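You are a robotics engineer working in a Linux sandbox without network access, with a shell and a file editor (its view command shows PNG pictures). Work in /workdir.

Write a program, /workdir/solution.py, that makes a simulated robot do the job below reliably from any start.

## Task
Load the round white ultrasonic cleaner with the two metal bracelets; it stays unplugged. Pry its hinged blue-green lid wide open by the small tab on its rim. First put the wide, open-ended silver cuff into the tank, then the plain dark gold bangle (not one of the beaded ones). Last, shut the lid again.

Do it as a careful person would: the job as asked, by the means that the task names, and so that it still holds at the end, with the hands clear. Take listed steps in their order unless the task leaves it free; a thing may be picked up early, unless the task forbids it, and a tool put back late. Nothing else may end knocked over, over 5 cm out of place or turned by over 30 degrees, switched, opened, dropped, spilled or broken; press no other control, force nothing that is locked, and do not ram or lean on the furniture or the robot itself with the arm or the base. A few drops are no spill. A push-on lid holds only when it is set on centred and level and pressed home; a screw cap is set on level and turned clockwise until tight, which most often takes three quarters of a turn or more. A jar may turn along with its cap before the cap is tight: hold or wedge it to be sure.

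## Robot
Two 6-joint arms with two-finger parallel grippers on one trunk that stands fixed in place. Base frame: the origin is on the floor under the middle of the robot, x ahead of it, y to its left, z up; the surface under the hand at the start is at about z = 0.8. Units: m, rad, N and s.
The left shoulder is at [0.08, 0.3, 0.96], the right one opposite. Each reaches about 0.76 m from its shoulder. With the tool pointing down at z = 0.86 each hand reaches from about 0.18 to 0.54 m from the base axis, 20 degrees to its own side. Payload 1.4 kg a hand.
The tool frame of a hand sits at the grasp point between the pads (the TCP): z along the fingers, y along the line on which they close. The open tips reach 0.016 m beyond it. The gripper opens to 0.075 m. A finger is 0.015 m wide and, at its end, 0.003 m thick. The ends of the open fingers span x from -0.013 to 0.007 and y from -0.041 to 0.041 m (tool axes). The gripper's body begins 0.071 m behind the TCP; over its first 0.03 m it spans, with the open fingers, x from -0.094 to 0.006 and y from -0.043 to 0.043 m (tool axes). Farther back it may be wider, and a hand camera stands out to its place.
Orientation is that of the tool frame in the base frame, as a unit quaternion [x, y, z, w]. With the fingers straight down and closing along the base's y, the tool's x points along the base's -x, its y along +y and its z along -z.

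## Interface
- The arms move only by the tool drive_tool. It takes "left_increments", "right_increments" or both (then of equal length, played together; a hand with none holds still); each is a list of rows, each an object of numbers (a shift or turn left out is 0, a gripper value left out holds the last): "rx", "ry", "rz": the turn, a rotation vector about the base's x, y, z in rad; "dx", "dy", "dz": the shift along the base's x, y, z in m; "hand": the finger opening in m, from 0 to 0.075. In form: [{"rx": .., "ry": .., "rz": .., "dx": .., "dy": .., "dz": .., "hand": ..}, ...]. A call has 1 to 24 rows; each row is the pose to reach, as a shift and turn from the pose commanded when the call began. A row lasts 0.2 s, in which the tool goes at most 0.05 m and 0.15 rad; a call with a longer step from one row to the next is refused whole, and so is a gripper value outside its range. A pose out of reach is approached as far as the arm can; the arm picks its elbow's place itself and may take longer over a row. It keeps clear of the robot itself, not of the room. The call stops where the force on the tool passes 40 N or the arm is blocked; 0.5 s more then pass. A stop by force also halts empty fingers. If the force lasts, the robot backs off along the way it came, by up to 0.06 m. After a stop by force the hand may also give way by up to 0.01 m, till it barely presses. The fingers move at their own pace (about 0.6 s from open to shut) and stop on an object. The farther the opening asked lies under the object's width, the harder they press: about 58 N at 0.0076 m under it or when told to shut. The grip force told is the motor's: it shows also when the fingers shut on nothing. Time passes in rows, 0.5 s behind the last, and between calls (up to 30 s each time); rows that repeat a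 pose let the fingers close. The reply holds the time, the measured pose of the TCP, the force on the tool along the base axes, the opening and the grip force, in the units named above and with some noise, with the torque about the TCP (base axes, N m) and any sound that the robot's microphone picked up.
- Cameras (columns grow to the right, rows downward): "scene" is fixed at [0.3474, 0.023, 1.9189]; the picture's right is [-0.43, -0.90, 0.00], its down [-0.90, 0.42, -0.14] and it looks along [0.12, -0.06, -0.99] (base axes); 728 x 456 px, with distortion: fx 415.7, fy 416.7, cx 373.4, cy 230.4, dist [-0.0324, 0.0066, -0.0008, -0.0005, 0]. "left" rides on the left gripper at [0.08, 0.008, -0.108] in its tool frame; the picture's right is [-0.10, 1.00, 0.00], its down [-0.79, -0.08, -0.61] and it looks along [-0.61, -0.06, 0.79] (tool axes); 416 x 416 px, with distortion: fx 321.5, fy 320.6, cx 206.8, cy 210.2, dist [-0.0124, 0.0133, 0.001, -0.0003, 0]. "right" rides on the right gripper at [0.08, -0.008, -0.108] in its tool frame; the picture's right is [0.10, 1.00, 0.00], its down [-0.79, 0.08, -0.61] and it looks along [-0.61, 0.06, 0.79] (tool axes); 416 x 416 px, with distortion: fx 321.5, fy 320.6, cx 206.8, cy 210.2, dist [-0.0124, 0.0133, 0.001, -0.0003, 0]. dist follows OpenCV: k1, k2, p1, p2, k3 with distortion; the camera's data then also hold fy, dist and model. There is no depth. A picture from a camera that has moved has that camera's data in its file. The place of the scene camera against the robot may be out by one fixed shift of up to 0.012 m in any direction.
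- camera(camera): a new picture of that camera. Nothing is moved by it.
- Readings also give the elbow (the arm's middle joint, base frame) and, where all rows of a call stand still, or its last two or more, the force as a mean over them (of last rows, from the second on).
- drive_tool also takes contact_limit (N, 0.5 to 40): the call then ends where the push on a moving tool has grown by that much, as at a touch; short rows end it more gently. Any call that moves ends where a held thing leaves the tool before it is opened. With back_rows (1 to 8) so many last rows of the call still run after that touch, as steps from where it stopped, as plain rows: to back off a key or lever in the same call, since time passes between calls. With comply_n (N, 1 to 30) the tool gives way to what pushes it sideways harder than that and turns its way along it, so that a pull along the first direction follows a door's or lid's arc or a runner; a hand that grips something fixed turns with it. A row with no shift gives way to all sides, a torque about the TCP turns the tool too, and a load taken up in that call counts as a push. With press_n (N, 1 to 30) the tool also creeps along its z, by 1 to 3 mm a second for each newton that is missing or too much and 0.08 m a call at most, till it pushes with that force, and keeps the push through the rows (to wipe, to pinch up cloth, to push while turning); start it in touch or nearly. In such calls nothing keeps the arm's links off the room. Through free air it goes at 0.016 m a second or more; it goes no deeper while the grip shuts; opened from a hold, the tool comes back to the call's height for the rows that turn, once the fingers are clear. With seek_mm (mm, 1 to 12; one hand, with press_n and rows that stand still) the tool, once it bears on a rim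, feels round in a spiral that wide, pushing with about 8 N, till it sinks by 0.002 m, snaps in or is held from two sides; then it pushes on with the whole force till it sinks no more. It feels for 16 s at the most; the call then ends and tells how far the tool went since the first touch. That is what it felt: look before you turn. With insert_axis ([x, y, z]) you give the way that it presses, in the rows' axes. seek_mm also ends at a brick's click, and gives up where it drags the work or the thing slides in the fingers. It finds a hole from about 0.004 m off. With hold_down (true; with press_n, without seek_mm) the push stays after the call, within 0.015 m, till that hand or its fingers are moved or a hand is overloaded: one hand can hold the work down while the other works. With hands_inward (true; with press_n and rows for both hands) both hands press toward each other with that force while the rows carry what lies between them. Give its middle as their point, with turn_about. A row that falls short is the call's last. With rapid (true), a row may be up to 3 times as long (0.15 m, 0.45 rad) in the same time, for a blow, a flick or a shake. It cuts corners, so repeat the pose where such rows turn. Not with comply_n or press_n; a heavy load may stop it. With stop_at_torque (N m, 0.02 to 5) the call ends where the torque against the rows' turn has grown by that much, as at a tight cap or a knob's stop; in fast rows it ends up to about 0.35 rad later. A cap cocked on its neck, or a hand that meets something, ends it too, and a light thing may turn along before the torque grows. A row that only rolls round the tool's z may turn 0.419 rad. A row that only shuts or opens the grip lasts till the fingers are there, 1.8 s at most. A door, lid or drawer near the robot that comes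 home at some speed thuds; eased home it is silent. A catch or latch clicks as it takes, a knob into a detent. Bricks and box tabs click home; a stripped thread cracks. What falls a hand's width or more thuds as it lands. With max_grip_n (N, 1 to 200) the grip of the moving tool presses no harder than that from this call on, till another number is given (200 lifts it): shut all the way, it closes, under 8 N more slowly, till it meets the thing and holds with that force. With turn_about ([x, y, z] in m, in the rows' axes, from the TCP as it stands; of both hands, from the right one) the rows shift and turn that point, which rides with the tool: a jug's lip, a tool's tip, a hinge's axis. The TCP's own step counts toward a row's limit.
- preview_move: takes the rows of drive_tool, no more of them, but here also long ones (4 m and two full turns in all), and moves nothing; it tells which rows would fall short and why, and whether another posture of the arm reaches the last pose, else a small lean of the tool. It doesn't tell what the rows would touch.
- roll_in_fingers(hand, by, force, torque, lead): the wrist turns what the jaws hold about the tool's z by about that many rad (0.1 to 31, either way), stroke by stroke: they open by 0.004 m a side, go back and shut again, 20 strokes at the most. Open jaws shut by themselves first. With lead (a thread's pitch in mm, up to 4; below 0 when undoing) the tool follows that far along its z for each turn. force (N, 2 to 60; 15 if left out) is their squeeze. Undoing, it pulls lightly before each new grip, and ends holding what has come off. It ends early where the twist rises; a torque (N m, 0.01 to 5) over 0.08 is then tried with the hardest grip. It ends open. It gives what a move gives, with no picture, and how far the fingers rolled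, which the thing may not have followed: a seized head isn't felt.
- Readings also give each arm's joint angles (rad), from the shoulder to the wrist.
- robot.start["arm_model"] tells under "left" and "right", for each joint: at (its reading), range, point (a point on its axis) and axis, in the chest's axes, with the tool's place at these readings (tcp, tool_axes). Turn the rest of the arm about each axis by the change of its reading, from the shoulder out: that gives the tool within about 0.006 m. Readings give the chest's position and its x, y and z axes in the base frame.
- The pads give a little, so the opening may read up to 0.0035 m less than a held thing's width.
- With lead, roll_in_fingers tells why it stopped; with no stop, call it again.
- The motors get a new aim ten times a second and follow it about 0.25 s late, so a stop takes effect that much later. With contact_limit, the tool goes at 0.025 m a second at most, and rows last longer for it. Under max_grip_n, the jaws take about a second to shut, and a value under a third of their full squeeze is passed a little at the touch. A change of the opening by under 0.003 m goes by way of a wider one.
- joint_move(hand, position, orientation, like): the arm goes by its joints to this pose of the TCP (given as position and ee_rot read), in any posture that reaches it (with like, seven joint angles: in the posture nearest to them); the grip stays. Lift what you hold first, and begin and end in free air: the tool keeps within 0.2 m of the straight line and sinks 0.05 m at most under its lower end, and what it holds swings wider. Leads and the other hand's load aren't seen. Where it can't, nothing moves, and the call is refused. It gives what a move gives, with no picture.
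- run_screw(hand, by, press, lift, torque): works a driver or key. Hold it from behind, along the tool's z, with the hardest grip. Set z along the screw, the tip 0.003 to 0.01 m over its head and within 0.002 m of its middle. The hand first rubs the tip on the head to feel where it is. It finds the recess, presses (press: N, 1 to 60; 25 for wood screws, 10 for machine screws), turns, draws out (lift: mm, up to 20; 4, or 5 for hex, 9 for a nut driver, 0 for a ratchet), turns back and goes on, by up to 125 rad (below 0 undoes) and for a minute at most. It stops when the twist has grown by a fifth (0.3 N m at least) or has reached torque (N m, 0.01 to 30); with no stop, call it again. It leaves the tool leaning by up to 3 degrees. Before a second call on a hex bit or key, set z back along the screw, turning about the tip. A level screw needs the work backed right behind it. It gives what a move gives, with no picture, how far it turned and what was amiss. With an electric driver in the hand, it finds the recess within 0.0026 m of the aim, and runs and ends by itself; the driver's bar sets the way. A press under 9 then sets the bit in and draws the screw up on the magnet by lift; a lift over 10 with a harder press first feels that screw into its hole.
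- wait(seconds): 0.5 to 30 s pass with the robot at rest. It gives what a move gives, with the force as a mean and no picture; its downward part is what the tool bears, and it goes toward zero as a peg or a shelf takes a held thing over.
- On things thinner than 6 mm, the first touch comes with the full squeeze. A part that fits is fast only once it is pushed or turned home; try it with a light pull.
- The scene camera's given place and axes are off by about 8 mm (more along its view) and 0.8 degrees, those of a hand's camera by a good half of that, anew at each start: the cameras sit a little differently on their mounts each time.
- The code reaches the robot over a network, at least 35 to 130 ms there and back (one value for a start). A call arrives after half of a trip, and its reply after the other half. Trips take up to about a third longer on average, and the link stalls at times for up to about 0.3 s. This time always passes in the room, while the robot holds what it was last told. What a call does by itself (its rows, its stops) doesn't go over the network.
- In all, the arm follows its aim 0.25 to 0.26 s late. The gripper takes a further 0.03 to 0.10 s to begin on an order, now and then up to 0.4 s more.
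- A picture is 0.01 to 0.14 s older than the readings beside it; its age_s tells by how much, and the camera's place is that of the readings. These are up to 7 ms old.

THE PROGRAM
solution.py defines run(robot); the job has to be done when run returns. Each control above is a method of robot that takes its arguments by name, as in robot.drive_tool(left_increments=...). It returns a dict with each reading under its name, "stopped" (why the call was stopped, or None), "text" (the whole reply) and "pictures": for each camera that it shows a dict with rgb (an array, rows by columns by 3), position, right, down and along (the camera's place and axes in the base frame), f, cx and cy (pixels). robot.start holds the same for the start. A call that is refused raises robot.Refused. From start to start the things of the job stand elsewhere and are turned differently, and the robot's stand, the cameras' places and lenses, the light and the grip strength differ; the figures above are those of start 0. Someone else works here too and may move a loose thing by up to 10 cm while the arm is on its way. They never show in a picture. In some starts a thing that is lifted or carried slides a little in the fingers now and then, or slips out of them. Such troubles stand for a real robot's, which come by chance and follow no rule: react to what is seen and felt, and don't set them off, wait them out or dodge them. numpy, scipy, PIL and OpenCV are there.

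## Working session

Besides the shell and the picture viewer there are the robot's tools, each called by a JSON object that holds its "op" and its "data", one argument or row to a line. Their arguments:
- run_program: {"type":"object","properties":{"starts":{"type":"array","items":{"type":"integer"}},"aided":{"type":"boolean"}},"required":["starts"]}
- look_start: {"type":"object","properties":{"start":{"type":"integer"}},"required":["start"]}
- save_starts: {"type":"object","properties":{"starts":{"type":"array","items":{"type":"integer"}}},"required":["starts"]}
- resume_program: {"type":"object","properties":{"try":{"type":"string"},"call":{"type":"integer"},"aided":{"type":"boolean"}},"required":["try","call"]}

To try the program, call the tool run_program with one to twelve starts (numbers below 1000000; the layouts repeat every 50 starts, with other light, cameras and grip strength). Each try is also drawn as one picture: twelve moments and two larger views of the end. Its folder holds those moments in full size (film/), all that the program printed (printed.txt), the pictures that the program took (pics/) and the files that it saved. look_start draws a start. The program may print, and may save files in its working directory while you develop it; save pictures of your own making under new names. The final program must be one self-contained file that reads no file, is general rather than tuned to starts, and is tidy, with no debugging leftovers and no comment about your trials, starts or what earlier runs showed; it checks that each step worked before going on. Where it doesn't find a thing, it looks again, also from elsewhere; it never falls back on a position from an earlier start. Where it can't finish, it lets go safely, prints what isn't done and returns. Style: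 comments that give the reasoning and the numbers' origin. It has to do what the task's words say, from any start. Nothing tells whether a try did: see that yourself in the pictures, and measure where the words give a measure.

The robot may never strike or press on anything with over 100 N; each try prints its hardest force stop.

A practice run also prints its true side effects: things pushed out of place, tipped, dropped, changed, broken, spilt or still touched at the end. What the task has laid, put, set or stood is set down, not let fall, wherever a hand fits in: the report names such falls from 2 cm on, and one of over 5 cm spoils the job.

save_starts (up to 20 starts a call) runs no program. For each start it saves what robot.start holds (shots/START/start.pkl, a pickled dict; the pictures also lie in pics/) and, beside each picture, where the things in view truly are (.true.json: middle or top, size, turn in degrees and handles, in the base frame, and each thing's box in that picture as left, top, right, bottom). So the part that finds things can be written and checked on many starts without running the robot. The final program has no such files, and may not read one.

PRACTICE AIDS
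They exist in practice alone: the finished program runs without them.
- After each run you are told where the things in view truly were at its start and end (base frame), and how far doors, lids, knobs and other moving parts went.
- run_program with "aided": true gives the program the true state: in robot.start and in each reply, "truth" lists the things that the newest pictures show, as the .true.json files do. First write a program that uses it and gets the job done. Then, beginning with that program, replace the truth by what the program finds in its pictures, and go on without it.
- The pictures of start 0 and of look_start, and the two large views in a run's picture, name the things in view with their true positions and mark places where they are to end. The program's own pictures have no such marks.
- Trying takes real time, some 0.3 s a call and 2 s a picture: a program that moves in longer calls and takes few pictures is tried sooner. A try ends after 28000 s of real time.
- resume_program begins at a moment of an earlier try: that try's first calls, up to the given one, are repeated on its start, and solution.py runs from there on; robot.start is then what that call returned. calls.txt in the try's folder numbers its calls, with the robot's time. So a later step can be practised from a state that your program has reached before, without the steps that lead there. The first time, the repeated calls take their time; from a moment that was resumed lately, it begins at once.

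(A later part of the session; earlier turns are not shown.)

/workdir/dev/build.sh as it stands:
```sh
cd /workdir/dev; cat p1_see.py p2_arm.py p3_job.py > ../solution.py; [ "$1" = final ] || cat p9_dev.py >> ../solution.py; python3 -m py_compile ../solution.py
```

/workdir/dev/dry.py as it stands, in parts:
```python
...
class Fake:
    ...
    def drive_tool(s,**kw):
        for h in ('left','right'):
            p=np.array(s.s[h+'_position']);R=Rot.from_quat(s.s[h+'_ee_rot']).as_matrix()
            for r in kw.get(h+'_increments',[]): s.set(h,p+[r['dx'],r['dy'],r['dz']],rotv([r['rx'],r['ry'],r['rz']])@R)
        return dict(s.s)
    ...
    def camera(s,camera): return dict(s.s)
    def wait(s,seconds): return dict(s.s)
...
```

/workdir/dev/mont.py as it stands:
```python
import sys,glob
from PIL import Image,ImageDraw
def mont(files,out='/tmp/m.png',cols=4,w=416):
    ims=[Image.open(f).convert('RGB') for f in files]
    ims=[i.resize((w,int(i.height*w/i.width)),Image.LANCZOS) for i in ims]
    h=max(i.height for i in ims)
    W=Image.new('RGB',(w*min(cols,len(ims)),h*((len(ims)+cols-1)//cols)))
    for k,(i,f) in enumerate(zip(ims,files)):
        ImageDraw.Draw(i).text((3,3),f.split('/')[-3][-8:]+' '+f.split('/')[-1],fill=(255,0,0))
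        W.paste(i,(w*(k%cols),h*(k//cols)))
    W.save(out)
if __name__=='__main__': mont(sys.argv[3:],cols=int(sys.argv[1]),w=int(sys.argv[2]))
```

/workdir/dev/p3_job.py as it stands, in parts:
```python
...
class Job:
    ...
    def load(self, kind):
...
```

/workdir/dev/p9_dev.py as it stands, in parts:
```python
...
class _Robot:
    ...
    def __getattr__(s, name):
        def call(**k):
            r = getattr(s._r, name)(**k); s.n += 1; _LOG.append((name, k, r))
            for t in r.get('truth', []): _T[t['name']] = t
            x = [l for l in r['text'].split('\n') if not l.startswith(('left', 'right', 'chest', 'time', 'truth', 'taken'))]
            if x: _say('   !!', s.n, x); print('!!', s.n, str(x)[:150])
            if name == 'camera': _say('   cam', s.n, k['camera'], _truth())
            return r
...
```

{"op": "run_program", "data": {
  "starts": [15,20,4],
  "aided": true
}}

```text
start 15: the program ran to its end; ended at 170 s after 90 calls; force stops 0; side effects: none; picture: runs/016_start15/film.png
truly, at the start (base frame, m): cleaner lid middle [0.509, 0.0, 0.916], turned to -0.0 degrees (shut 0.0, open 100.0); silver cuff middle [0.447, -0.251, 0.812], turned -20.0 degrees; gold bangle middle [0.506, 0.168, 0.806], turned 90.0 degrees; plain brass bar middle [0.595, 0.38, 0.803], turned -90.0 degrees; flower brooch middle [0.622, 0.195, 0.81], turned -90.0 degrees; repair tray middle [0.65, 0.2, 0.807], turned -90.0 degrees; cleaner start key middle [0.409, 0.0, 0.854], slid to -0.0 (shut 0.0, open 0.002); flower glass bead middle [0.694, -0.296, 0.808], turned 18.0 degrees; foil glass bead middle [0.697, -0.282, 0.809], turned -98.0 degrees; ultrasonic cleaner middle [0.493, 0.0, 0.855], turned -90.0 degrees; flat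 oval glass bead middle [0.705, -0.325, 0.807], turned -38.0 degrees; heart bead middle [0.706, -0.269, 0.806], turned -82.0 degrees; bronze coin bead middle [0.714, -0.285, 0.806], turned -115.0 degrees; small heart bead middle [0.717, -0.299, 0.809], turned -20.0 degrees; faceted crystal bead middle [0.721, -0.329, 0.809], turned -100.0 degrees; packet of two rings middle [0.736, -0.411, 0.817], turned -138.0 degrees
truly, at the end (base frame, m): cleaner lid middle [0.509, 0.0, 0.916], turned to -0.0 degrees (shut 0.0, open 100.0); silver cuff middle [0.527, -0.003, 0.867], turned 6.0 degrees; cleaner tank top [0.51, 0.0, 0.855], turned -90.0 degrees; gold bangle middle [0.514, -0.012, 0.878], turned 72.0 degrees
truly, parts that move: cleaner lid turns from 0 (shut) to 100 (open) degrees: -0 at the start, -0 to 95.6 on the way, -0 at the end; cleaner start key slides from 0 (shut) to 2 (open) mm: -0 at the start, -0 to -0 on the way, -0 at the end
L0 L96 L96 t0.090 L96 t0.245 !! 83 ['heard: thud']
L0 Both bracelets are in the tank and the lid is shut.

start 20: the program ran to its end; ended at 162 s after 85 calls; force stops 0; side effects: none; picture: runs/016_start20/film.png
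truly, at the start (base frame, m): cleaner lid middle [0.509, -0.05, 0.916], turned to -0.0 degrees (shut 0.0, open 100.0); silver cuff middle [0.378, -0.212, 0.812], turned -64.0 degrees; gold bangle middle [0.497, 0.218, 0.806], turned -114.0 degrees; plain brass bar middle [0.595, 0.33, 0.803], turned -90.0 degrees; cleaner start key middle [0.409, -0.05, 0.854], slid to -0.0 (shut 0.0, open 0.002); ultrasonic cleaner middle [0.493, -0.05, 0.855], turned -90.0 degrees; flower brooch middle [0.622, 0.145, 0.81], turned -90.0 degrees; sponge middle [0.64, 0.47, 0.816]; repair tray middle [0.65, 0.15, 0.807], turned -90.0 degrees; flower glass bead middle [0.694, -0.346, 0.808], turned 18.0 degrees; flat oval glass bead middle [0.705, -0.375, 0.807], turned -38.0 degrees; bronze coin bead middle [0.714, -0.335, 0.806], turned -115.0 degrees; faceted crystal bead middle [0.721, -0.379, 0.809], turned -100.0 degrees; water jug middle [0.77, 0.33, 0.872], turned 0.0 degrees; oval clasp middle [0.766, -0.317, 0.813], turned -85.0 degrees; bead board middle [0.77, -0.35, 0.808], turned -90.0 degrees
truly, at the end (base frame, m): cleaner lid middle [0.509, -0.05, 0.916], turned to -0.0 degrees (shut 0.0, open 100.0); silver cuff middle [0.526, -0.052, 0.867], turned -64.0 degrees; cleaner tank top [0.51, -0.05, 0.855], turned -90.0 degrees; gold bangle middle [0.511, -0.061, 0.873], turned -138.0 degrees
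truly, parts that move: cleaner lid turns from 0 (shut) to 100 (open) degrees: -0 at the start, -0 to 97.1 on the way, -0 at the end; cleaner start key slides from 0 (shut) to 2 (open) mm: -0 at the start, -0 to -0 on the way, -0 at the end
L0 L99 L99 t0.119 L99 t0.295 L0 Both bracelets are in the tank and the lid is shut.

start 4: the program ran to its end; ended at 176 s after 91 calls; force stops 1, the hardest at 40 N; side effects: none; picture: runs/016_start4/film.png
truly, at the start (base frame, m): cleaner lid middle [0.559, 0.0, 0.916], turned to -0.0 degrees (shut 0.0, open 100.0); silver cuff middle [0.408, -0.134, 0.812], turned -49.0 degrees; gold bangle middle [0.554, 0.22, 0.806], turned 99.0 degrees; plain brass bar middle [0.645, 0.38, 0.803], turned -90.0 degrees; flower brooch middle [0.672, 0.195, 0.81], turned -90.0 degrees; cleaner start key middle [0.459, 0.0, 0.854], slid to -0.0 (shut 0.0, open 0.002); repair tray middle [0.7, 0.2, 0.807], turned -90.0 degrees; ultrasonic cleaner middle [0.543, 0.0, 0.855], turned -90.0 degrees; flower glass bead middle [0.744, -0.296, 0.808], turned 18.0 degrees; foil glass bead middle [0.747, -0.282, 0.809], turned -98.0 degrees; flat oval glass bead middle [0.755, -0.325, 0.807], turned -38.0 degrees; sponge middle [0.69, 0.52, 0.816]; heart bead middle [0.756, -0.269, 0.806], turned -82.0 degrees; bronze coin bead middle [0.764, -0.285, 0.806], turned -115.0 degrees; faceted crystal bead middle [0.771, -0.329, 0.809], turned -100.0 degrees; packet of two rings middle [0.786, -0.411, 0.817], turned -138.0 degrees
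truly, at the end (base frame, m): cleaner lid middle [0.559, 0.0, 0.916], turned to -0.0 degrees (shut 0.0, open 100.0); silver cuff middle [0.578, -0.002, 0.867], turned -67.0 degrees; cleaner tank top [0.56, 0.0, 0.855], turned -90.0 degrees; gold bangle middle [0.56, -0.01, 0.873], turned 82.0 degrees
truly, parts that move: cleaner lid turns from 0 (shut) to 100 (open) degrees: -0 at the start, -0 to 95.2 on the way, -0 at the end; cleaner start key slides from 0 (shut) to 2 (open) mm: -0 at the start, -0 to -0 on the way, -0 at the end
L0 L95 L95 t0.106 !! 64 ['stops so far: 1, the hardest at 40 N', 'stopped (left hand): the force on the tool passed its limit at 40 N (the readings are from after the stop); 
!! 65 ['stops so far: 1, the hardest at 40 N']
!! 66 ['stops so far: 1, the hardest at 40 N']
!! 67 ['stops so far: 1, the hardest at 40 N']
!! 68 ['stops so far: 1, the hardest at 40 N']
!! 69 ['stops so far: 1, the hardest at 40 N']
!! 70 ['stops so far: 1, the hardest at 40 N']
!! 71 ['stops so far: 1, the hardest at 40 N']
!! 72 ['stops so far: 1, the hardest at 40 N']
L95 t0.220 !! 74 ['stops so far: 1, the hardest at 40 N']
!! 75 ['stops so far: 1, the hardest at 40 N']
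!! 77 ['stops so far: 1, the hardest at 40 N']
!! 78 ['stops so far: 1, the hardest at 40 N']
!! 80 ['stops so far: 1, the hardest at 40 N']
!! 81 ['stops so far: 1, the hardest at 40 N']
!! 82 ['stops so far: 1, the hardest at 40 N']
!! 83 ['stops so far: 1, the hardest at 40 N']
!! 84 ['heard: thud', 'stops so far: 1, the hardest at 40 N']
!! 85 ['stops so far: 1, the hardest at 40 N']
!! 86 ['stops so far: 1, the hardest at 40 N']
!! 87 ['stops so far: 1, the hardest at 40 N']
!! 89 ['stops so far: 1, the hardest at 40 N']
!! 90 ['stops so far: 1, the hardest at 40 N']
L0 Both bracelets are in the tank and the lid is shut.
```

```bash
cd /workdir; sed -i "s/'truth', 'taken'))\]/'truth', 'taken', 'stops so'))]/" dev/p9_dev.py; grep -v -e FIT -e "cam " -e "stops so far: 1, the hardest at 40 N'\]" runs/016_start4/trace.txt | cut -c1-330 | sed 's/  */ /g'; grep -h learn runs/016_start15/trace.txt runs/016_start20/trace.txt
```

```text
l aim [0.2 0.5 0.97] [55. 0. 0.] err [0. 0. 1.] w 0.0749 | lid -0.0 u[0.543, 0.0, 0.855]-90.0/0 s[0.408, -0.134, 0.812]-49.0/0 g[0.554, 0.22, 0.806]99.0/0
r aim [ 0.2 -0.5 0.97] [-55. 0. 0.] err [-1. -0. -1.] w 0.0749 | lid -0.0 
 survey 0 0.906243752228322 [0.55570993 0.00768699 0.8 ]
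l aim [0.382 0.084 0.963] [-23. 76. 90.] err [-1. 3. -4.] w 0.05 | lid -0.0 
 rest [-1. 3. -4.]
 learn l [ 0. -0. 0. 5.8 -0. 1.2] [ 0.5613 -0.0051 0.803 ] -0.6 0.81
l aim [0.437 0.012 0.931] [-23. 76. 90.] err [ 1. -1. 0.] w 0.05 | lid -0.0 
 rest [ 1. -1. 0.]
 rest [ 1. -1. 0.]
 learn l [ 0. -0. 0. 6.3 -0. 1.5] [ 0.5597 -0.0015 0.8021] 0.8 0.94
l aim [ 0.48 -0.005 0.918] [-21. 76. 90.] err [0. 0. 1.] w 0.05 | lid -0.0 
 rest [0. 0. 2.]
l aim [0.678 0.017 1.083] [-46. 76. 4.] err [-1. -1. 1.] w 0.05 | lid 95.0 
l aim [0.625 0.073 1.102] [-46. 76. 4.] err [ 1. -1. -6.] w 0.05 | lid 95.1 
l aim [0.2 0.5 0.97] [55. 0. 0.] err [-2. 2. -1.] w 0.05 | lid 95.1 
 survey 95 0.9788694785261761 [ 0.55972366 -0.0015136 0.8 ]
r aim [ 0.391 -0.173 0.872] [25. 30. 0.] err [-1. -0. -1.] w 0.04 | lid 95.1 
 rest [-2. -0. -2.]
 learn r [ 0. 0. -0. -1.6 0. -1. ] [ 0.4062 -0.1377 0.7987] -47.3 1.03
r aim [ 0.381 -0.124 0.846] [40. 30. 0.] err [-2. -2. -2.] w 0.04 | lid 95.1 
 rest [-2. -1. -2.]
r aim [ 0.382 -0.123 0.848] [40. 30. 0.] err [-1. -1. -1.] w 0.04 | lid 95.1 
 rest [-1. -1. -1.]
 learn r [ 0. -0. -0. -1.8 0.1 -1.4] [ 0.4081 -0.1362 0.7997] -46.6 0.93
r aim [ 0.394 -0.113 0.835] [40. 30. 0.] err [-1. -1. -2.] w 0.04 | lid 95.1 
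r aim [ 0.394 -0.113 0.807] [40. 30. 0.] err [-2. -1. -1.] w 0.04 | lid 95.1 
 rest [-2. -2. -1.]
 rest [-2. -2. -1.]
r aim [ 0.394 -0.113 0.807] [40. 30. 0.] err [-3. -2. -3.] w 0.0043 | lid 95.1 s[0.404, -0.136, 0.813]-57.0/3 
r aim [ 0.394 -0.113 0.832] [40. 30. 0.] err [-2. -0. -1.] w 0.0043 | lid 95.1 s[0.405, -0.136, 0.839]-57.0/3 
 rest [-1. -1. -1.]
r aim [ 0.54 -0.001 0.951] [31. 31. 0.] err [-4. -3. -8.] w 0.0043 | lid 95.1 s[0.551, -0.022, 0.969]-66.0/4 
 rest [-2. -2. -7.]
 learn r [ 0. -0. -0.1 -2. 0.2 -1.5] [0.565 0.0025 0.8001] 0.8 1.19
r aim [0.572 0.019 0.929] [31. 37. 0.] err [-2. -2. -6.] w 0.0043 | lid 95.1 s[0.576, -0.007, 0.929]-67.0/7 
 rest [-2. -3. -7.]
r aim [0.574 0.021 0.929] [31. 37. 0.] err [-1. -2. -5.] w 0.0043 | lid 95.1 s[0.578, -0.005, 0.929]-67.0/8 
r aim [0.572 0.019 0.859] [31. 33. 0.] err [-0. -1. 4.] w 0.0043 | lid 95.1 s[0.578, -0.005, 0.869]-66.0/5 
 rest [-1. -1. 4.]
r aim [0.573 0.02 0.856] [31. 33. 0.] err [-1. -0. 6.] w 0.0043 | lid 95.2 s[0.578, -0.004, 0.869]-66.0/5 
r aim [0.573 0.02 0.856] [31. 33. 0.] err [-2. -1. 2.] w 0.0144 | lid 95.2 s[0.578, -0.005, 0.867]-65.0/0 
r aim [0.572 0.019 0.957] [31. 39. 0.] err [-3. -2. -8.] w 0.0144 | lid 95.2 
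r aim [ 0.2 -0.5 0.97] [-55. 0. 0.] err [-1. -0. -0.] w 0.0144 | lid 95.2 
 survey 95 0.983913311947873 [ 0.55972366 -0.0015136 0.8 ]
 tank 0.10566174
l aim [0.531 0.254 0.869] [-9. 30. 0.] err [-1. 0. 1.] w 0.04 | lid 95.2 
 rest [-1. -0. 1.]
 learn l [ 0. -0.1 0. 6. 0. 1.1] [0.5583 0.2187 0.8006] -120.3 1.15
l aim [0.552 0.251 0.845] [-9. 30. 0.] err [-0. 1. 1.] w 0.04 | lid 95.2 
 rest [-0. 1. 1.]
 rest [-0. 1. 1.]
 learn l [ 0. -0.1 0. 6. 0.1 0.9] [0.5579 0.2187 0.8013] -55.5 1.12
l aim [0.567 0.248 0.833] [-9. 30. 0.] err [0. 1. 0.] w 0.04 | lid 95.2 
l aim [0.567 0.248 0.805] [-9. 30. 0.] err [-1. 2. -0.] w 0.04 | lid 95.2 
 rest [-1. 2. -0.]
 rest [-1. 2. -0.]
l aim [0.567 0.248 0.805] [-9. 30. 0.] err [-1. 2. -0.] w 0.0014 | lid 95.2 g[0.555, 0.222, 0.808]100.0/2
l aim [0.567 0.248 0.83 ] [-9. 30. 0.] err [-1. 1. -3.] w 0.0014 | lid 95.2 g[0.555, 0.222, 0.827]100.0/2
 rest [-1. 1. -3.]
l aim [0.552 0.025 0.949] [-31. 30. 0.] err [-1. 0. -2.] w 0.0014 | lid 95.2 g[0.53, 0.004, 0.948]78.0/2
 rest [-1. -1. -1.]
 learn l [ 0. -0. 0. 6.3 0. 1.1] [ 0.5645 -0.004 0.8016] -0.8 1.17
l aim [0.582 0.007 0.928] [-31. 30. 0.] err [ 3. -1. 6.] w 0.0014 | lid 95.2 g[0.54, -0.002, 0.894]78.0/5
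 !! 64 ['stops so far: 1, the hardest at 40 N', 'stopped (left hand): the force on the tool passed its limit at 40 N (the readings are from after the stop); the commanded pose is now the measured one']
 rest [-13. 9. -35.]
l aim [0.593 0. 0.928] [-31. 33. 0.] err [-11. 9. -23.] w 0.0014 | lid 95.2 g[0.554, -0.01, 0.901]78.0/2
l aim [0.582 0.007 0.877] [-31. 30. 0.] err [-4. 4. 8.] w 0.0014 | lid 95.2 g[0.555, -0.01, 0.886]78.0/2
 rest [-4. 4. 9.]
l aim [0.585 0.004 0.87 ] [-31. 30. 0.] err [-1. 1. 15.] w 0.0014 | lid 95.2 s[0.579, -0.006, 0.867]-65.0/0 g[0.561, -0.014, 0.887]78.0/2
l aim [0.585 0.004 0.87 ] [-31. 30. 0.] err [-1. 1. 12.] w 0.0137 | lid 95.2 g[0.563, -0.014, 0.874]81.0/24
l aim [0.582 0.007 0.956] [-31. 33. 0.] err [-10. 7. -16.] w 0.0137 | lid 95.2 s[0.578, -0.003, 0.867]-67.0/0 g[0.56, -0.01, 0.873]82.0/24
l aim [0.2 0.5 0.97] [55. 0. 0.] err [ -8. 6. -18.] w 0.0137 | lid 95.2 
 survey 95 0.9778170187351003 [ 0.55972366 -0.0015136 0.8 ]
 tank 0.22006974
r aim [ 0.588 -0.079 1.069] [46. 76. -6.] err [-3. -0. -2.] w 0.0504 | lid 95.2 
 rest [-3. -0. -2.]
 learn r [ 0. -0. -0.1 -2.2 0.1 -1. ] [ 0.5602 -0.0015 0.7992] 1.0 1.18
r aim [ 0.615 -0.044 1.094] [48. 76. -6.] err [-1. -2. 0.] w 0.0504 | lid 95.2 
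 rest [-1. -2. 0.]
 rest [-1. -2. 0.]
 learn r [ 0. -0. -0.1 -2.2 0.1 -0.8] [0.5626 0.0007 0.8009] 1.6 1.16
r aim [0.672 0.02 1.075] [48. 76. -6.] err [-1. -1. 2.] w 0.0504 | lid 95.2 
 rest [-1. -1. 2.]
r aim [ 0.486 -0.001 0.965] [ 26. 76. -86.] err [-2. -2. -4.] w 0.0504 | lid 9.4 
r aim [0.483 0.001 0.915] [ 24. 76. -90.] err [-2. -2. -3.] w 0.0504 | lid -0.0 s[0.578, -0.002, 0.867]-67.0/0 
r aim [ 0.412 -0.03 0.935] [ 24. 76. -90.] err [-1. -1. 0.] w 0.0504 | lid -0.0 
 rest [-1. -1. 0.]
r aim [ 0.2 -0.5 0.97] [-55. 0. 0.] err [-1. 1. -0.] w 0.0504 | lid -0.0 
 survey 0 0.9138044457951977 [ 0.55972366 -0.0015136 0.8 ]
   learn l [ 0.   0.1  0.1  8.1 -0.  -2.3] [ 0.5092 -0.0038  0.7989] -2.5 0.75
   learn l [ 0.   0.1  0.1  8.3 -0.  -2. ] [ 0.5116 -0.003   0.802 ] -1.0 0.9
   learn r [ 0.  -0.1 -0.  -0.9  0.2 -3.5] [ 0.4475 -0.2529  0.803 ] -17.4 1.01
   learn r [ 0.  -0.1  0.  -0.6  0.2 -3.6] [ 0.4498 -0.2496  0.8037] -16.5 0.92
   learn r [ 0.  -0.   0.1 -0.2  0.1 -3.5] [0.5121 0.0031 0.8014] 2.3 1.21
   learn l [ 0.   0.   0.   7.8  0.1 -2.9] [0.5088 0.1687 0.8   ] -45.5 1.09
   learn l [ 0.   0.   0.   7.7  0.2 -3.4] [0.5087 0.1686 0.801 ] -165.9 1.08
   learn l [ 0.   0.1  0.1  8.   0.3 -3.8] [ 0.5128 -0.0007  0.8018] -2.5 1.1
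   learn r [ 0.   0.   0.1  0.1  0.1 -2. ] [ 0.5062 -0.0018  0.7984] 1.9 1.16
   learn r [ 0.   0.   0.1  0.2  0.1 -1.5] [ 0.5093 -0.0005  0.8011] 1.3 1.1
   learn r [ 0.  -0.  -0.  -2.7 -0.   0.8] [ 0.5089 -0.0451  0.8001] 0.9 0.96
   learn r [ 0.  -0.  -0.  -2.7 -0.   0.8] [ 0.5098 -0.0471  0.7993] 1.1 0.94
   learn r [ 0.  -0.2 -0.1 -2.9  0.1  0.2] [ 0.3762 -0.2139  0.8045] -61.3 0.93
   learn r [ 0.  -0.2 -0.  -2.6  0.4 -0.7] [ 0.3779 -0.2133  0.8038] -62.8 0.99
   learn r [ 0.  -0.2 -0.  -2.6  0.4 -0.8] [ 0.5122 -0.0498  0.8015] 1.5 1.25
   learn l [ 0.   0.  -0.  -1.   0.1 -2.3] [0.501  0.217  0.7981] 68.6 1.12
   learn l [ 0.   0.   0.  -1.   0.2 -2.7] [0.5004 0.216  0.7987] -171.7 1.09
   learn l [ 0.   0.1  0.  -0.7  0.2 -2.7] [ 0.5126 -0.0548  0.7999] -0.8 1.1
   learn r [ 0.  -0.1  0.1 -1.9  0.3  0.7] [ 0.5029 -0.0564  0.7977] 1.2 1.25
   learn r [ 0.  -0.1  0.  -2.1  0.3  1.3] [ 0.5027 -0.0541  0.7988] 0.9 1.21
```

```bash
cd /workdir; python3 - <<'E'
import pickle
L=pickle.load(open('/workdir/runs/016_start4/log.pkl','rb'))
for i in range(58,68):
    n,k,r=L[i]
    g=[(t['centre'],t['tilt']) for t in r.get('truth',[]) if t['name']=='gold bangle']
    print(i,n,len(k.get('left_increments',[])),r.get('time_s'),r.get('left_position'),r.get('left_force'),r.get('left_moment'),r.get('left_finger_force'),r.get('left_joint angles'),r.get('stopped'),g)
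E
```

```text
58 camera 0 None None None None None None None [([0.555, 0.222, 0.827], 2)]
59 drive_tool 13 106.9 [0.5398, 0.0176, 0.9762] [-11.2, 6.4, -3.9] [0.0, -0.07, 0.01] 59.5 [0.532, 0.768, 0.0, 0.859, 0.887, 1.564, -0.023] None [([0.53, 0.004, 0.948], 2)]
60 wait 0 108.1 [0.5395, 0.0168, 0.9765] [-6.9, 3.8, -3.1] [-0.01, -0.09, 0.02] 59.1 [0.534, 0.766, 0.0, 0.859, 0.887, 1.564, -0.024] None [([0.53, 0.004, 0.948], 2)]
61 camera 0 None None None None None None None [([0.53, 0.004, 0.948], 2)]
62 drive_tool 8 111.3 [0.5732, -0.0028, 0.9636] [-3.3, 2.2, -1.2] [-0.01, -0.05, -0.01] 58.8 [0.534, 1.023, 0.0, 0.454, 1.007, 1.566, -0.03] None [([0.54, -0.002, 0.894], 5)]
63 wait 0 112.4 [0.5654, 0.0023, 0.9441] [-27.7, 16.3, -12.3] [-0.07, -0.05, 0.01] 58.7 [0.532, 1.03, 0.0, 0.492, 1.023, 1.566, -0.03] None [([0.536, 0.0, 0.893], 5)]
64 wait 0 113.2 [0.5584, 0.0059, 0.9203] [11.6, -6.4, 1.4] [0.02, 0.1, 0.0] 58.6 [0.532, 1.061, 0.0, 0.504, 1.045, 1.564, -0.028] stopped (left hand): the force on the tool passed its limit at 40 N (the readings are from after the stop); the commanded pose is now the measured one [([0.538, -0.001, 0.894], 5)]
65 wait 0 114.3 [0.5594, 0.0056, 0.9201] [12.9, -6.7, 2.2] [0.03, 0.1, 0.0] 59.4 [0.532, 1.061, 0.0, 0.508, 1.038, 1.564, -0.028] None [([0.538, -0.001, 0.888], 6)]
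66 drive_tool 12 117.4 [0.5699, -0.0006, 0.9334] [12.2, -6.9, 1.7] [0.13, 0.06, 0.0] 58.4 [0.532, 1.011, 0.0, 0.579, 0.939, 1.566, -0.028] None [([0.554, -0.01, 0.901], 2)]
67 drive_tool 6 119.2 [0.5672, 0.0027, 0.9137] [6.4, -3.7, 8.7] [0.2, 0.22, -0.02] 58.6 [0.531, 0.922, 0.0, 0.833, 0.757, 1.564, -0.028] None [([0.555, -0.01, 0.886], 2)]
```

```bash
cd /workdir; ls runs/016_start4/film | tr '\n' ' '; python3 - <<'E'
import pickle
L=pickle.load(open('/workdir/runs/016_start4/log.pkl','rb'))
rows=L[62][1]['left_increments']
for r in rows: print({k:round(v,4) for k,v in r.items()})
open('/workdir/solution.py','w').write('''
def run(robot):
    def show(r):
        print(r['time_s'],r['left_position'],r['left_force'],r['left_joint angles'],r['left_grip_width'],r['stopped'],[(t['name'][:4],t.get('centre'),t.get('tilt'),t.get('now')) for t in r['truth'] if t['name'] in('gold bangle','cleaner lid')])
    show(robot.drive_tool(left_increments=%r))
    for i in range(4):
        robot.camera(camera='left'); show(robot.wait(seconds=.5))
'''%rows)
E
```

```text
00_0s.png 01_14s.png 02_32s.png 03_48s.png 04_67s.png 05_77s.png 06_91s.png 07_103s.png 08_125s.png 09_144s.png 10_164s.png 11_176s.png {'dx': 0.0075, 'dy': -0.0047, 'dz': -0.0043, 'rx': 0.0008, 'ry': -0.0098, 'rz': -0.0009}
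{'dx': 0.0113, 'dy': -0.007, 'dz': -0.0071, 'rx': 0.0007, 'ry': -0.0096, 'rz': -0.0006}
{'dx': 0.0151, 'dy': -0.0093, 'dz': -0.0098, 'rx': 0.0006, 'ry': -0.0094, 'rz': -0.0002}
{'dx': 0.0189, 'dy': -0.0116, 'dz': -0.0126, 'rx': 0.0003, 'ry': -0.0094, 'rz': 0.0002}
{'dx': 0.0226, 'dy': -0.0138, 'dz': -0.0154, 'rx': 0.0001, 'ry': -0.0093, 'rz': 0.0005}
{'dx': 0.0251, 'dy': -0.0153, 'dz': -0.0173, 'rx': 0.0, 'ry': -0.0092, 'rz': 0.0008}
{'dx': 0.0276, 'dy': -0.0168, 'dz': -0.0191, 'rx': -0.0001, 'ry': -0.0091, 'rz': 0.001}
{'dx': 0.0301, 'dy': -0.0183, 'dz': -0.021, 'rx': -0.0002, 'ry': -0.009, 'rz': 0.0013}
```

{"op": "resume_program", "data": {
  "try": "016_start4",
  "call": 61,
  "aided": true
}}

```text
start 4: the program ran to its end; ended at 116 s after 9 calls; force stops 0; side effects: grimy bangle is still touched; picture: runs/017_start4/film.png
truly, at the start (base frame, m): cleaner lid middle [0.559, 0.0, 0.916], turned to -0.0 degrees (shut 0.0, open 100.0); silver cuff middle [0.408, -0.134, 0.812], turned -49.0 degrees; gold bangle middle [0.554, 0.22, 0.806], turned 99.0 degrees; plain brass bar middle [0.645, 0.38, 0.803], turned -90.0 degrees; flower brooch middle [0.672, 0.195, 0.81], turned -90.0 degrees; cleaner start key middle [0.459, 0.0, 0.854], slid to -0.0 (shut 0.0, open 0.002); repair tray middle [0.7, 0.2, 0.807], turned -90.0 degrees; ultrasonic cleaner middle [0.543, 0.0, 0.855], turned -90.0 degrees; flower glass bead middle [0.744, -0.296, 0.808], turned 18.0 degrees; foil glass bead middle [0.747, -0.282, 0.809], turned -98.0 degrees; flat oval glass bead middle [0.755, -0.325, 0.807], turned -38.0 degrees; sponge middle [0.69, 0.52, 0.816]; heart bead middle [0.756, -0.269, 0.806], turned -82.0 degrees; bronze coin bead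 middle [0.764, -0.285, 0.806], turned -115.0 degrees; faceted crystal bead middle [0.771, -0.329, 0.809], turned -100.0 degrees; packet of two rings middle [0.786, -0.411, 0.817], turned -138.0 degrees
truly, at the end (base frame, m): cleaner lid middle [0.652, 0.0, 1.0], turned to 95.2 degrees (shut 0.0, open 100.0); silver cuff middle [0.578, -0.005, 0.867], turned -65.0 degrees; gold bangle middle [0.54, -0.002, 0.9], turned 78.0 degrees; ultrasonic cleaner middle [0.543, 0.0, 0.855], turned -90.0 degrees; cleaner start key middle [0.459, 0.0, 0.854], slid to -0.0 (shut 0.0, open 0.002); ultrasonic cleaner cord middle [0.721, 0.017, 0.818]; flower brooch middle [0.672, 0.195, 0.81], turned -90.0 degrees; repair tray middle [0.7, 0.2, 0.807], turned -90.0 degrees; ultrasonic cleaner plug middle [0.849, 0.0, 0.821], turned -90.0 degrees; long packet of beads middle [0.803, -0.139, 0.803], turned -87.0 degrees; heart bead middle [0.756, -0.269, 0.806], turned -82.0 degrees; foil glass bead middle [0.747, -0.282, 0.809], turned -98.0 degrees; plain brass bar middle [0.645, 0.38, 0.803], turned -90.0 degrees; flower glass bead middle [0.744, -0.296, 0.808], turned 18.0 degrees; bronze coin bead middle [0.764, -0.285, 0.806], turned -115.0 degrees; oval clasp middle [0.816, -0.267, 0.813], turned -85.0 degrees
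truly, parts that move: cleaner lid turns from 0 (shut) to 100 (open) degrees: -0 at the start, -0 to 95.2 on the way, 95.2 at the end; cleaner start key slides from 0 (shut) to 2 (open) mm: -0 at the start, -0 to -0 on the way, -0 at the end
110.4 [0.5716, -0.002, 0.9647] [-10.8, 6.7, -2.2] [0.534, 1.018, 0.0, 0.457, 1.012, 1.566, -0.028] 0.0014 None [('clea', [0.652, 0.0, 1.0], None, 95.2), ('gold', [0.539, -0.001, 0.895], 5, None)]
111.7 [0.5615, 0.0041, 0.9343] [-9.0, 5.6, -6.1] [0.534, 1.037, 0.0, 0.508, 1.031, 1.566, -0.028] 0.0014 None [('clea', [0.652, 0.0, 1.0], None, 95.2), ('gold', [0.539, -0.002, 0.9], 4, None)]
113.0 [0.5615, 0.0039, 0.9341] [-16.7, 9.4, -7.6] [0.534, 1.038, 0.0, 0.506, 1.031, 1.566, -0.028] 0.0014 None [('clea', [0.652, 0.0, 1.0], None, 95.2), ('gold', [0.54, -0.002, 0.9], 4, None)]
114.2 [0.5615, 0.0039, 0.9342] [-16.0, 8.9, -8.3] [0.534, 1.038, 0.0, 0.506, 1.031, 1.566, -0.028] 0.0014 None [('clea', [0.652, 0.0, 1.0], None, 95.2), ('gold', [0.54, -0.002, 0.9], 4, None)]
115.5 [0.5615, 0.0038, 0.9342] [-16.8, 9.1, -8.2] [0.534, 1.038, 0.0, 0.506, 1.031, 1.566, -0.028] 0.0014 None [('clea', [0.652, 0.0, 1.0], None, 95.2), ('gold', [0.54, -0.002, 0.9], 4, None)]
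```

```bash
cd /workdir; ls runs/017_start4/pics runs/017_start4/film | tr '\n' ' '; python3 dev/mont.py 3 520 $(ls runs/017_start4/pics/*left.png | tail -1) $(ls runs/017_start4/film/* | tail -1) $(ls runs/016_start4/fit*mouth* | tail -1); sh dev/build.sh
```

```text
runs/017_start4/film: 00_0s.png 01_14s.png 02_22s.png 03_42s.png 04_48s.png 05_58s.png 06_67s.png 07_77s.png 08_86s.png 09_97s.png 10_103s.png 11_116s.png  runs/017_start4/pics: 077_left.json 077_left.png 080_left.json 080_left.png 082_left.json 082_left.png 084_left.json 084_left.png 086_left.json 086_left.png 
```

View /tmp/m.png

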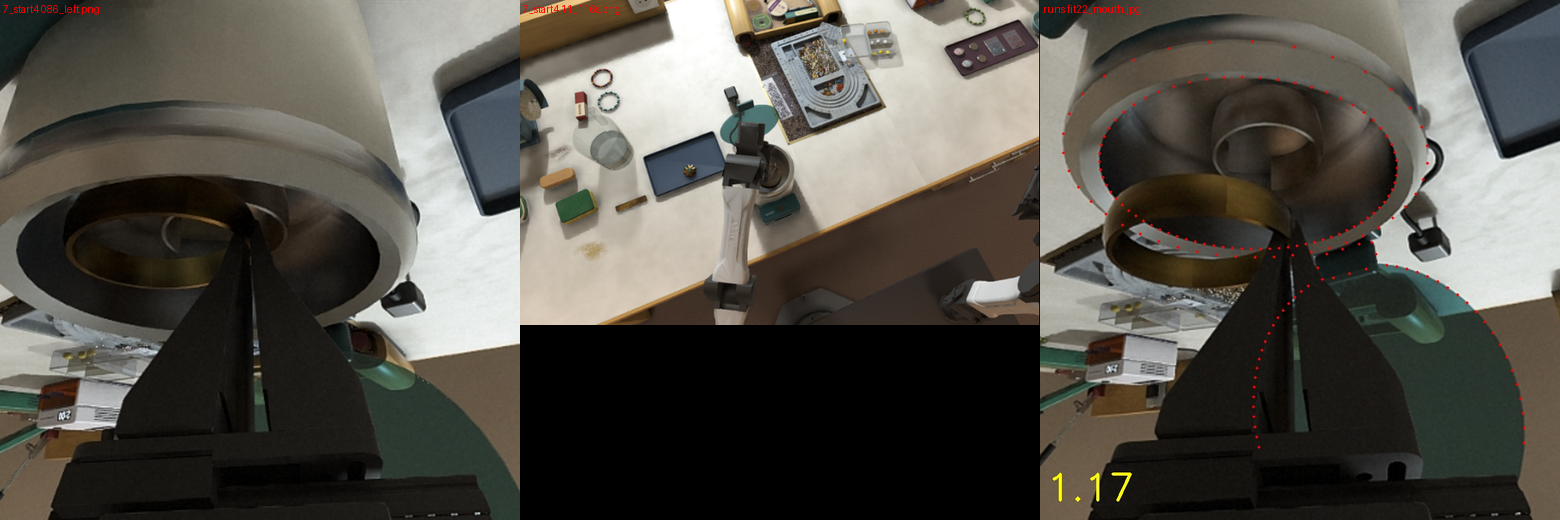

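```bash
cd /workdir; sed -n 79,86p runs/016_start15/calls.txt | tr '\n' ';'; python3 - <<'E'
import pickle
L=pickle.load(open('/workdir/runs/016_start15/log.pkl','rb'))
for i in range(80,86):
    n,k,r=L[i];print(i,n,len(k.get('right_increments',[])),r['right_position'],[t['now'] for t in r['truth'] if t['name']=='cleaner lid'],'thud' in r['text'])
open('/workdir/solution.py','w').write('''
def run(robot):
    def show(r):
        print(r['right_position'],[t['now'] for t in r['truth'] if t['name']=='cleaner lid'],'thud' in r['text'])
    for i in range(13):
        show(robot.drive_tool(right_increments=[{'dz':-.001},{'dz':-.002},{'dz':-.003}]))
''')
E
```

```text
79 138.7 s drive_tool;80 139.8 s wait;81 145.4 s drive_tool;82 147.9 s drive_tool;83 153.5 s drive_tool;84 157.8 s drive_tool;85 159.6 s drive_tool;86 160.8 s wait;80 wait 0 [0.6072, 0.0058, 1.0792] [95.6] False
81 drive_tool 24 [0.4528, -0.0105, 1.0259] [32.4] False
82 drive_tool 9 [0.4166, -0.0098, 0.9655] [9.4] False
83 drive_tool 24 [0.4132, -0.0089, 0.9353] [-0.0] True
84 drive_tool 18 [0.4133, -0.0078, 0.9165] [-0.0] False
85 drive_tool 6 [0.3416, -0.0399, 0.9403] [-0.0] False
```

{"op": "resume_program", "data": {
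  "try": "016_start15",
  "call": 82,
  "aided": true
}}

```text
start 15: the program ran to its end; ended at 165 s after 13 calls; force stops 0; side effects: none; picture: runs/018_start15/film.png
truly, at the start (base frame, m): cleaner lid middle [0.509, 0.0, 0.916], turned to -0.0 degrees (shut 0.0, open 100.0); silver cuff middle [0.447, -0.251, 0.812], turned -20.0 degrees; gold bangle middle [0.506, 0.168, 0.806], turned 90.0 degrees; plain brass bar middle [0.595, 0.38, 0.803], turned -90.0 degrees; flower brooch middle [0.622, 0.195, 0.81], turned -90.0 degrees; repair tray middle [0.65, 0.2, 0.807], turned -90.0 degrees; cleaner start key middle [0.409, 0.0, 0.854], slid to -0.0 (shut 0.0, open 0.002); flower glass bead middle [0.694, -0.296, 0.808], turned 18.0 degrees; foil glass bead middle [0.697, -0.282, 0.809], turned -98.0 degrees; ultrasonic cleaner middle [0.493, 0.0, 0.855], turned -90.0 degrees; flat oval glass bead middle [0.705, -0.325, 0.807], turned -38.0 degrees; heart bead middle [0.706, -0.269, 0.806], turned -82.0 degrees; bronze coin bead middle [0.714, -0.285, 0.806], turned -115.0 degrees; small heart bead middle [0.717, -0.299, 0.809], turned -20.0 degrees; faceted crystal bead middle [0.721, -0.329, 0.809], turned -100.0 degrees; packet of two rings middle [0.736, -0.411, 0.817], turned -138.0 degrees
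truly, at the end (base frame, m): cleaner lid middle [0.509, 0.0, 0.916], turned to -0.0 degrees (shut 0.0, open 100.0); gold bangle middle [0.514, -0.012, 0.878], turned 72.0 degrees; cleaner start key middle [0.409, 0.0, 0.854], slid to -0.0 (shut 0.0, open 0.002); ultrasonic cleaner middle [0.493, 0.0, 0.855], turned -90.0 degrees; ultrasonic cleaner cord middle [0.671, 0.017, 0.818]; flower brooch middle [0.622, 0.195, 0.81], turned -90.0 degrees; repair tray middle [0.65, 0.2, 0.807], turned -90.0 degrees; long packet of beads middle [0.753, -0.139, 0.803], turned -87.0 degrees; ultrasonic cleaner plug middle [0.799, 0.0, 0.821], turned -90.0 degrees; heart bead middle [0.706, -0.269, 0.806], turned -82.0 degrees; foil glass bead middle [0.697, -0.282, 0.809], turned -98.0 degrees; flower glass bead middle [0.694, -0.296, 0.808], turned 18.0 degrees; bronze coin bead middle [0.714, -0.285, 0.806], turned -115.0 degrees; small heart bead middle [0.717, -0.299, 0.809], turned -20.0 degrees; flat oval glass bead middle [0.705, -0.325, 0.807], turned -38.0 degrees; plain brass bar middle [0.595, 0.38, 0.803], turned -90.0 degrees
truly, parts that move: cleaner lid turns from 0 (shut) to 100 (open) degrees: -0 at the start, -0 to 95.6 on the way, -0 at the end; cleaner start key slides from 0 (shut) to 2 (open) mm: -0 at the start, -0 to -0 on the way, -0 at the end
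[0.4161, -0.0103, 0.9613] [8.0] False
[0.4161, -0.01, 0.9594] [7.5] False
[0.4157, -0.0106, 0.9572] [6.8] False
[0.4162, -0.0095, 0.9513] [5.0] False
[0.4163, -0.0097, 0.9497] [4.5] False
[0.4163, -0.0092, 0.9468] [3.6] False
[0.4163, -0.0099, 0.9439] [2.7] False
[0.416, -0.0092, 0.942] [2.1] False
[0.4152, -0.0101, 0.9387] [1.0] False
[0.4155, -0.0093, 0.9347] [-0.0] False
[0.4155, -0.0095, 0.9319] [-0.0] False
[0.4158, -0.011, 0.9293] [-0.0] False
[0.416, -0.0106, 0.9261] [-0.0] False
```

```bash
cd /workdir; cat > solution.py <<'E'
import numpy as np
def run(robot):
    robot.drive_tool(right_increments=[{'dz':-.003*i} for i in range(1,4)])
    rng=np.random.default_rng(0)
    for p in (.0005,.001,.002,.003,.004,.006):
        out=''
        for t in range(6):
            n=int(round(.028/p));th=False;left=n
            while left:
                m=min(left,24);left-=m
                r=robot.drive_tool(right_increments=[{'dz':-p*i} for i in range(1,m+1)]);th|='thud' in r['text']
            lid=[t['now'] for t in r['truth'] if t['name']=='cleaner lid'][0]
            e=rng.uniform(0,.006)
            robot.drive_tool(right_increments=[{'dz':(n*p+e)*i/4} for i in range(1,5)]+[{'dz':n*p}])
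            out+='T' if th else '.' if lid<.1 else 'o'
        print(p,out)
E
```

```text
(no output)
```

{"op": "resume_program", "data": {
  "try": "016_start15",
  "call": 82,
  "aided": true
}}

```text
start 15: the program ran to its end; ended at 388 s after 91 calls; force stops 0; side effects: sonic lid is still touched; picture: runs/019_start15/film.png
truly, at the start (base frame, m): cleaner lid middle [0.509, 0.0, 0.916], turned to -0.0 degrees (shut 0.0, open 100.0); silver cuff middle [0.447, -0.251, 0.812], turned -20.0 degrees; gold bangle middle [0.506, 0.168, 0.806], turned 90.0 degrees; plain brass bar middle [0.595, 0.38, 0.803], turned -90.0 degrees; flower brooch middle [0.622, 0.195, 0.81], turned -90.0 degrees; repair tray middle [0.65, 0.2, 0.807], turned -90.0 degrees; cleaner start key middle [0.409, 0.0, 0.854], slid to -0.0 (shut 0.0, open 0.002); flower glass bead middle [0.694, -0.296, 0.808], turned 18.0 degrees; foil glass bead middle [0.697, -0.282, 0.809], turned -98.0 degrees; ultrasonic cleaner middle [0.493, 0.0, 0.855], turned -90.0 degrees; flat oval glass bead middle [0.705, -0.325, 0.807], turned -38.0 degrees; heart bead middle [0.706, -0.269, 0.806], turned -82.0 degrees; bronze coin bead middle [0.714, -0.285, 0.806], turned -115.0 degrees; small heart bead middle [0.717, -0.299, 0.809], turned -20.0 degrees; faceted crystal bead middle [0.721, -0.329, 0.809], turned -100.0 degrees; packet of two rings middle [0.736, -0.411, 0.817], turned -138.0 degrees
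truly, at the end (base frame, m): cleaner lid middle [0.509, 0.0, 0.92], turned to 3.1 degrees (shut 0.0, open 100.0); silver cuff middle [0.527, -0.003, 0.867], turned 6.0 degrees; gold bangle middle [0.513, -0.012, 0.878], turned 72.0 degrees; cleaner start key middle [0.409, 0.0, 0.854], slid to -0.0 (shut 0.0, open 0.002); ultrasonic cleaner middle [0.493, 0.0, 0.855], turned -90.0 degrees; ultrasonic cleaner cord middle [0.671, 0.017, 0.818]; flower brooch middle [0.622, 0.195, 0.81], turned -90.0 degrees; repair tray middle [0.65, 0.2, 0.807], turned -90.0 degrees; long packet of beads middle [0.753, -0.139, 0.803], turned -87.0 degrees; ultrasonic cleaner plug middle [0.799, 0.0, 0.821], turned -90.0 degrees; heart bead middle [0.706, -0.269, 0.806], turned -82.0 degrees; foil glass bead middle [0.697, -0.282, 0.809], turned -98.0 degrees; flower glass bead middle [0.694, -0.296, 0.808], turned 18.0 degrees; bronze coin bead middle [0.714, -0.285, 0.806], turned -115.0 degrees; small heart bead middle [0.717, -0.299, 0.809], turned -20.0 degrees
truly, parts that move: cleaner lid turns from 0 (shut) to 100 (open) degrees: -0 at the start, -0 to 9.4 on the way, 3.1 at the end; cleaner start key slides from 0 (shut) to 2 (open) mm: -0 at the start, -0 to -0 on the way, -0 at the end
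0.0005 ......
0.001 ......
0.002 .T....
0.003 ......
0.004 ....T.
0.006 ......
```

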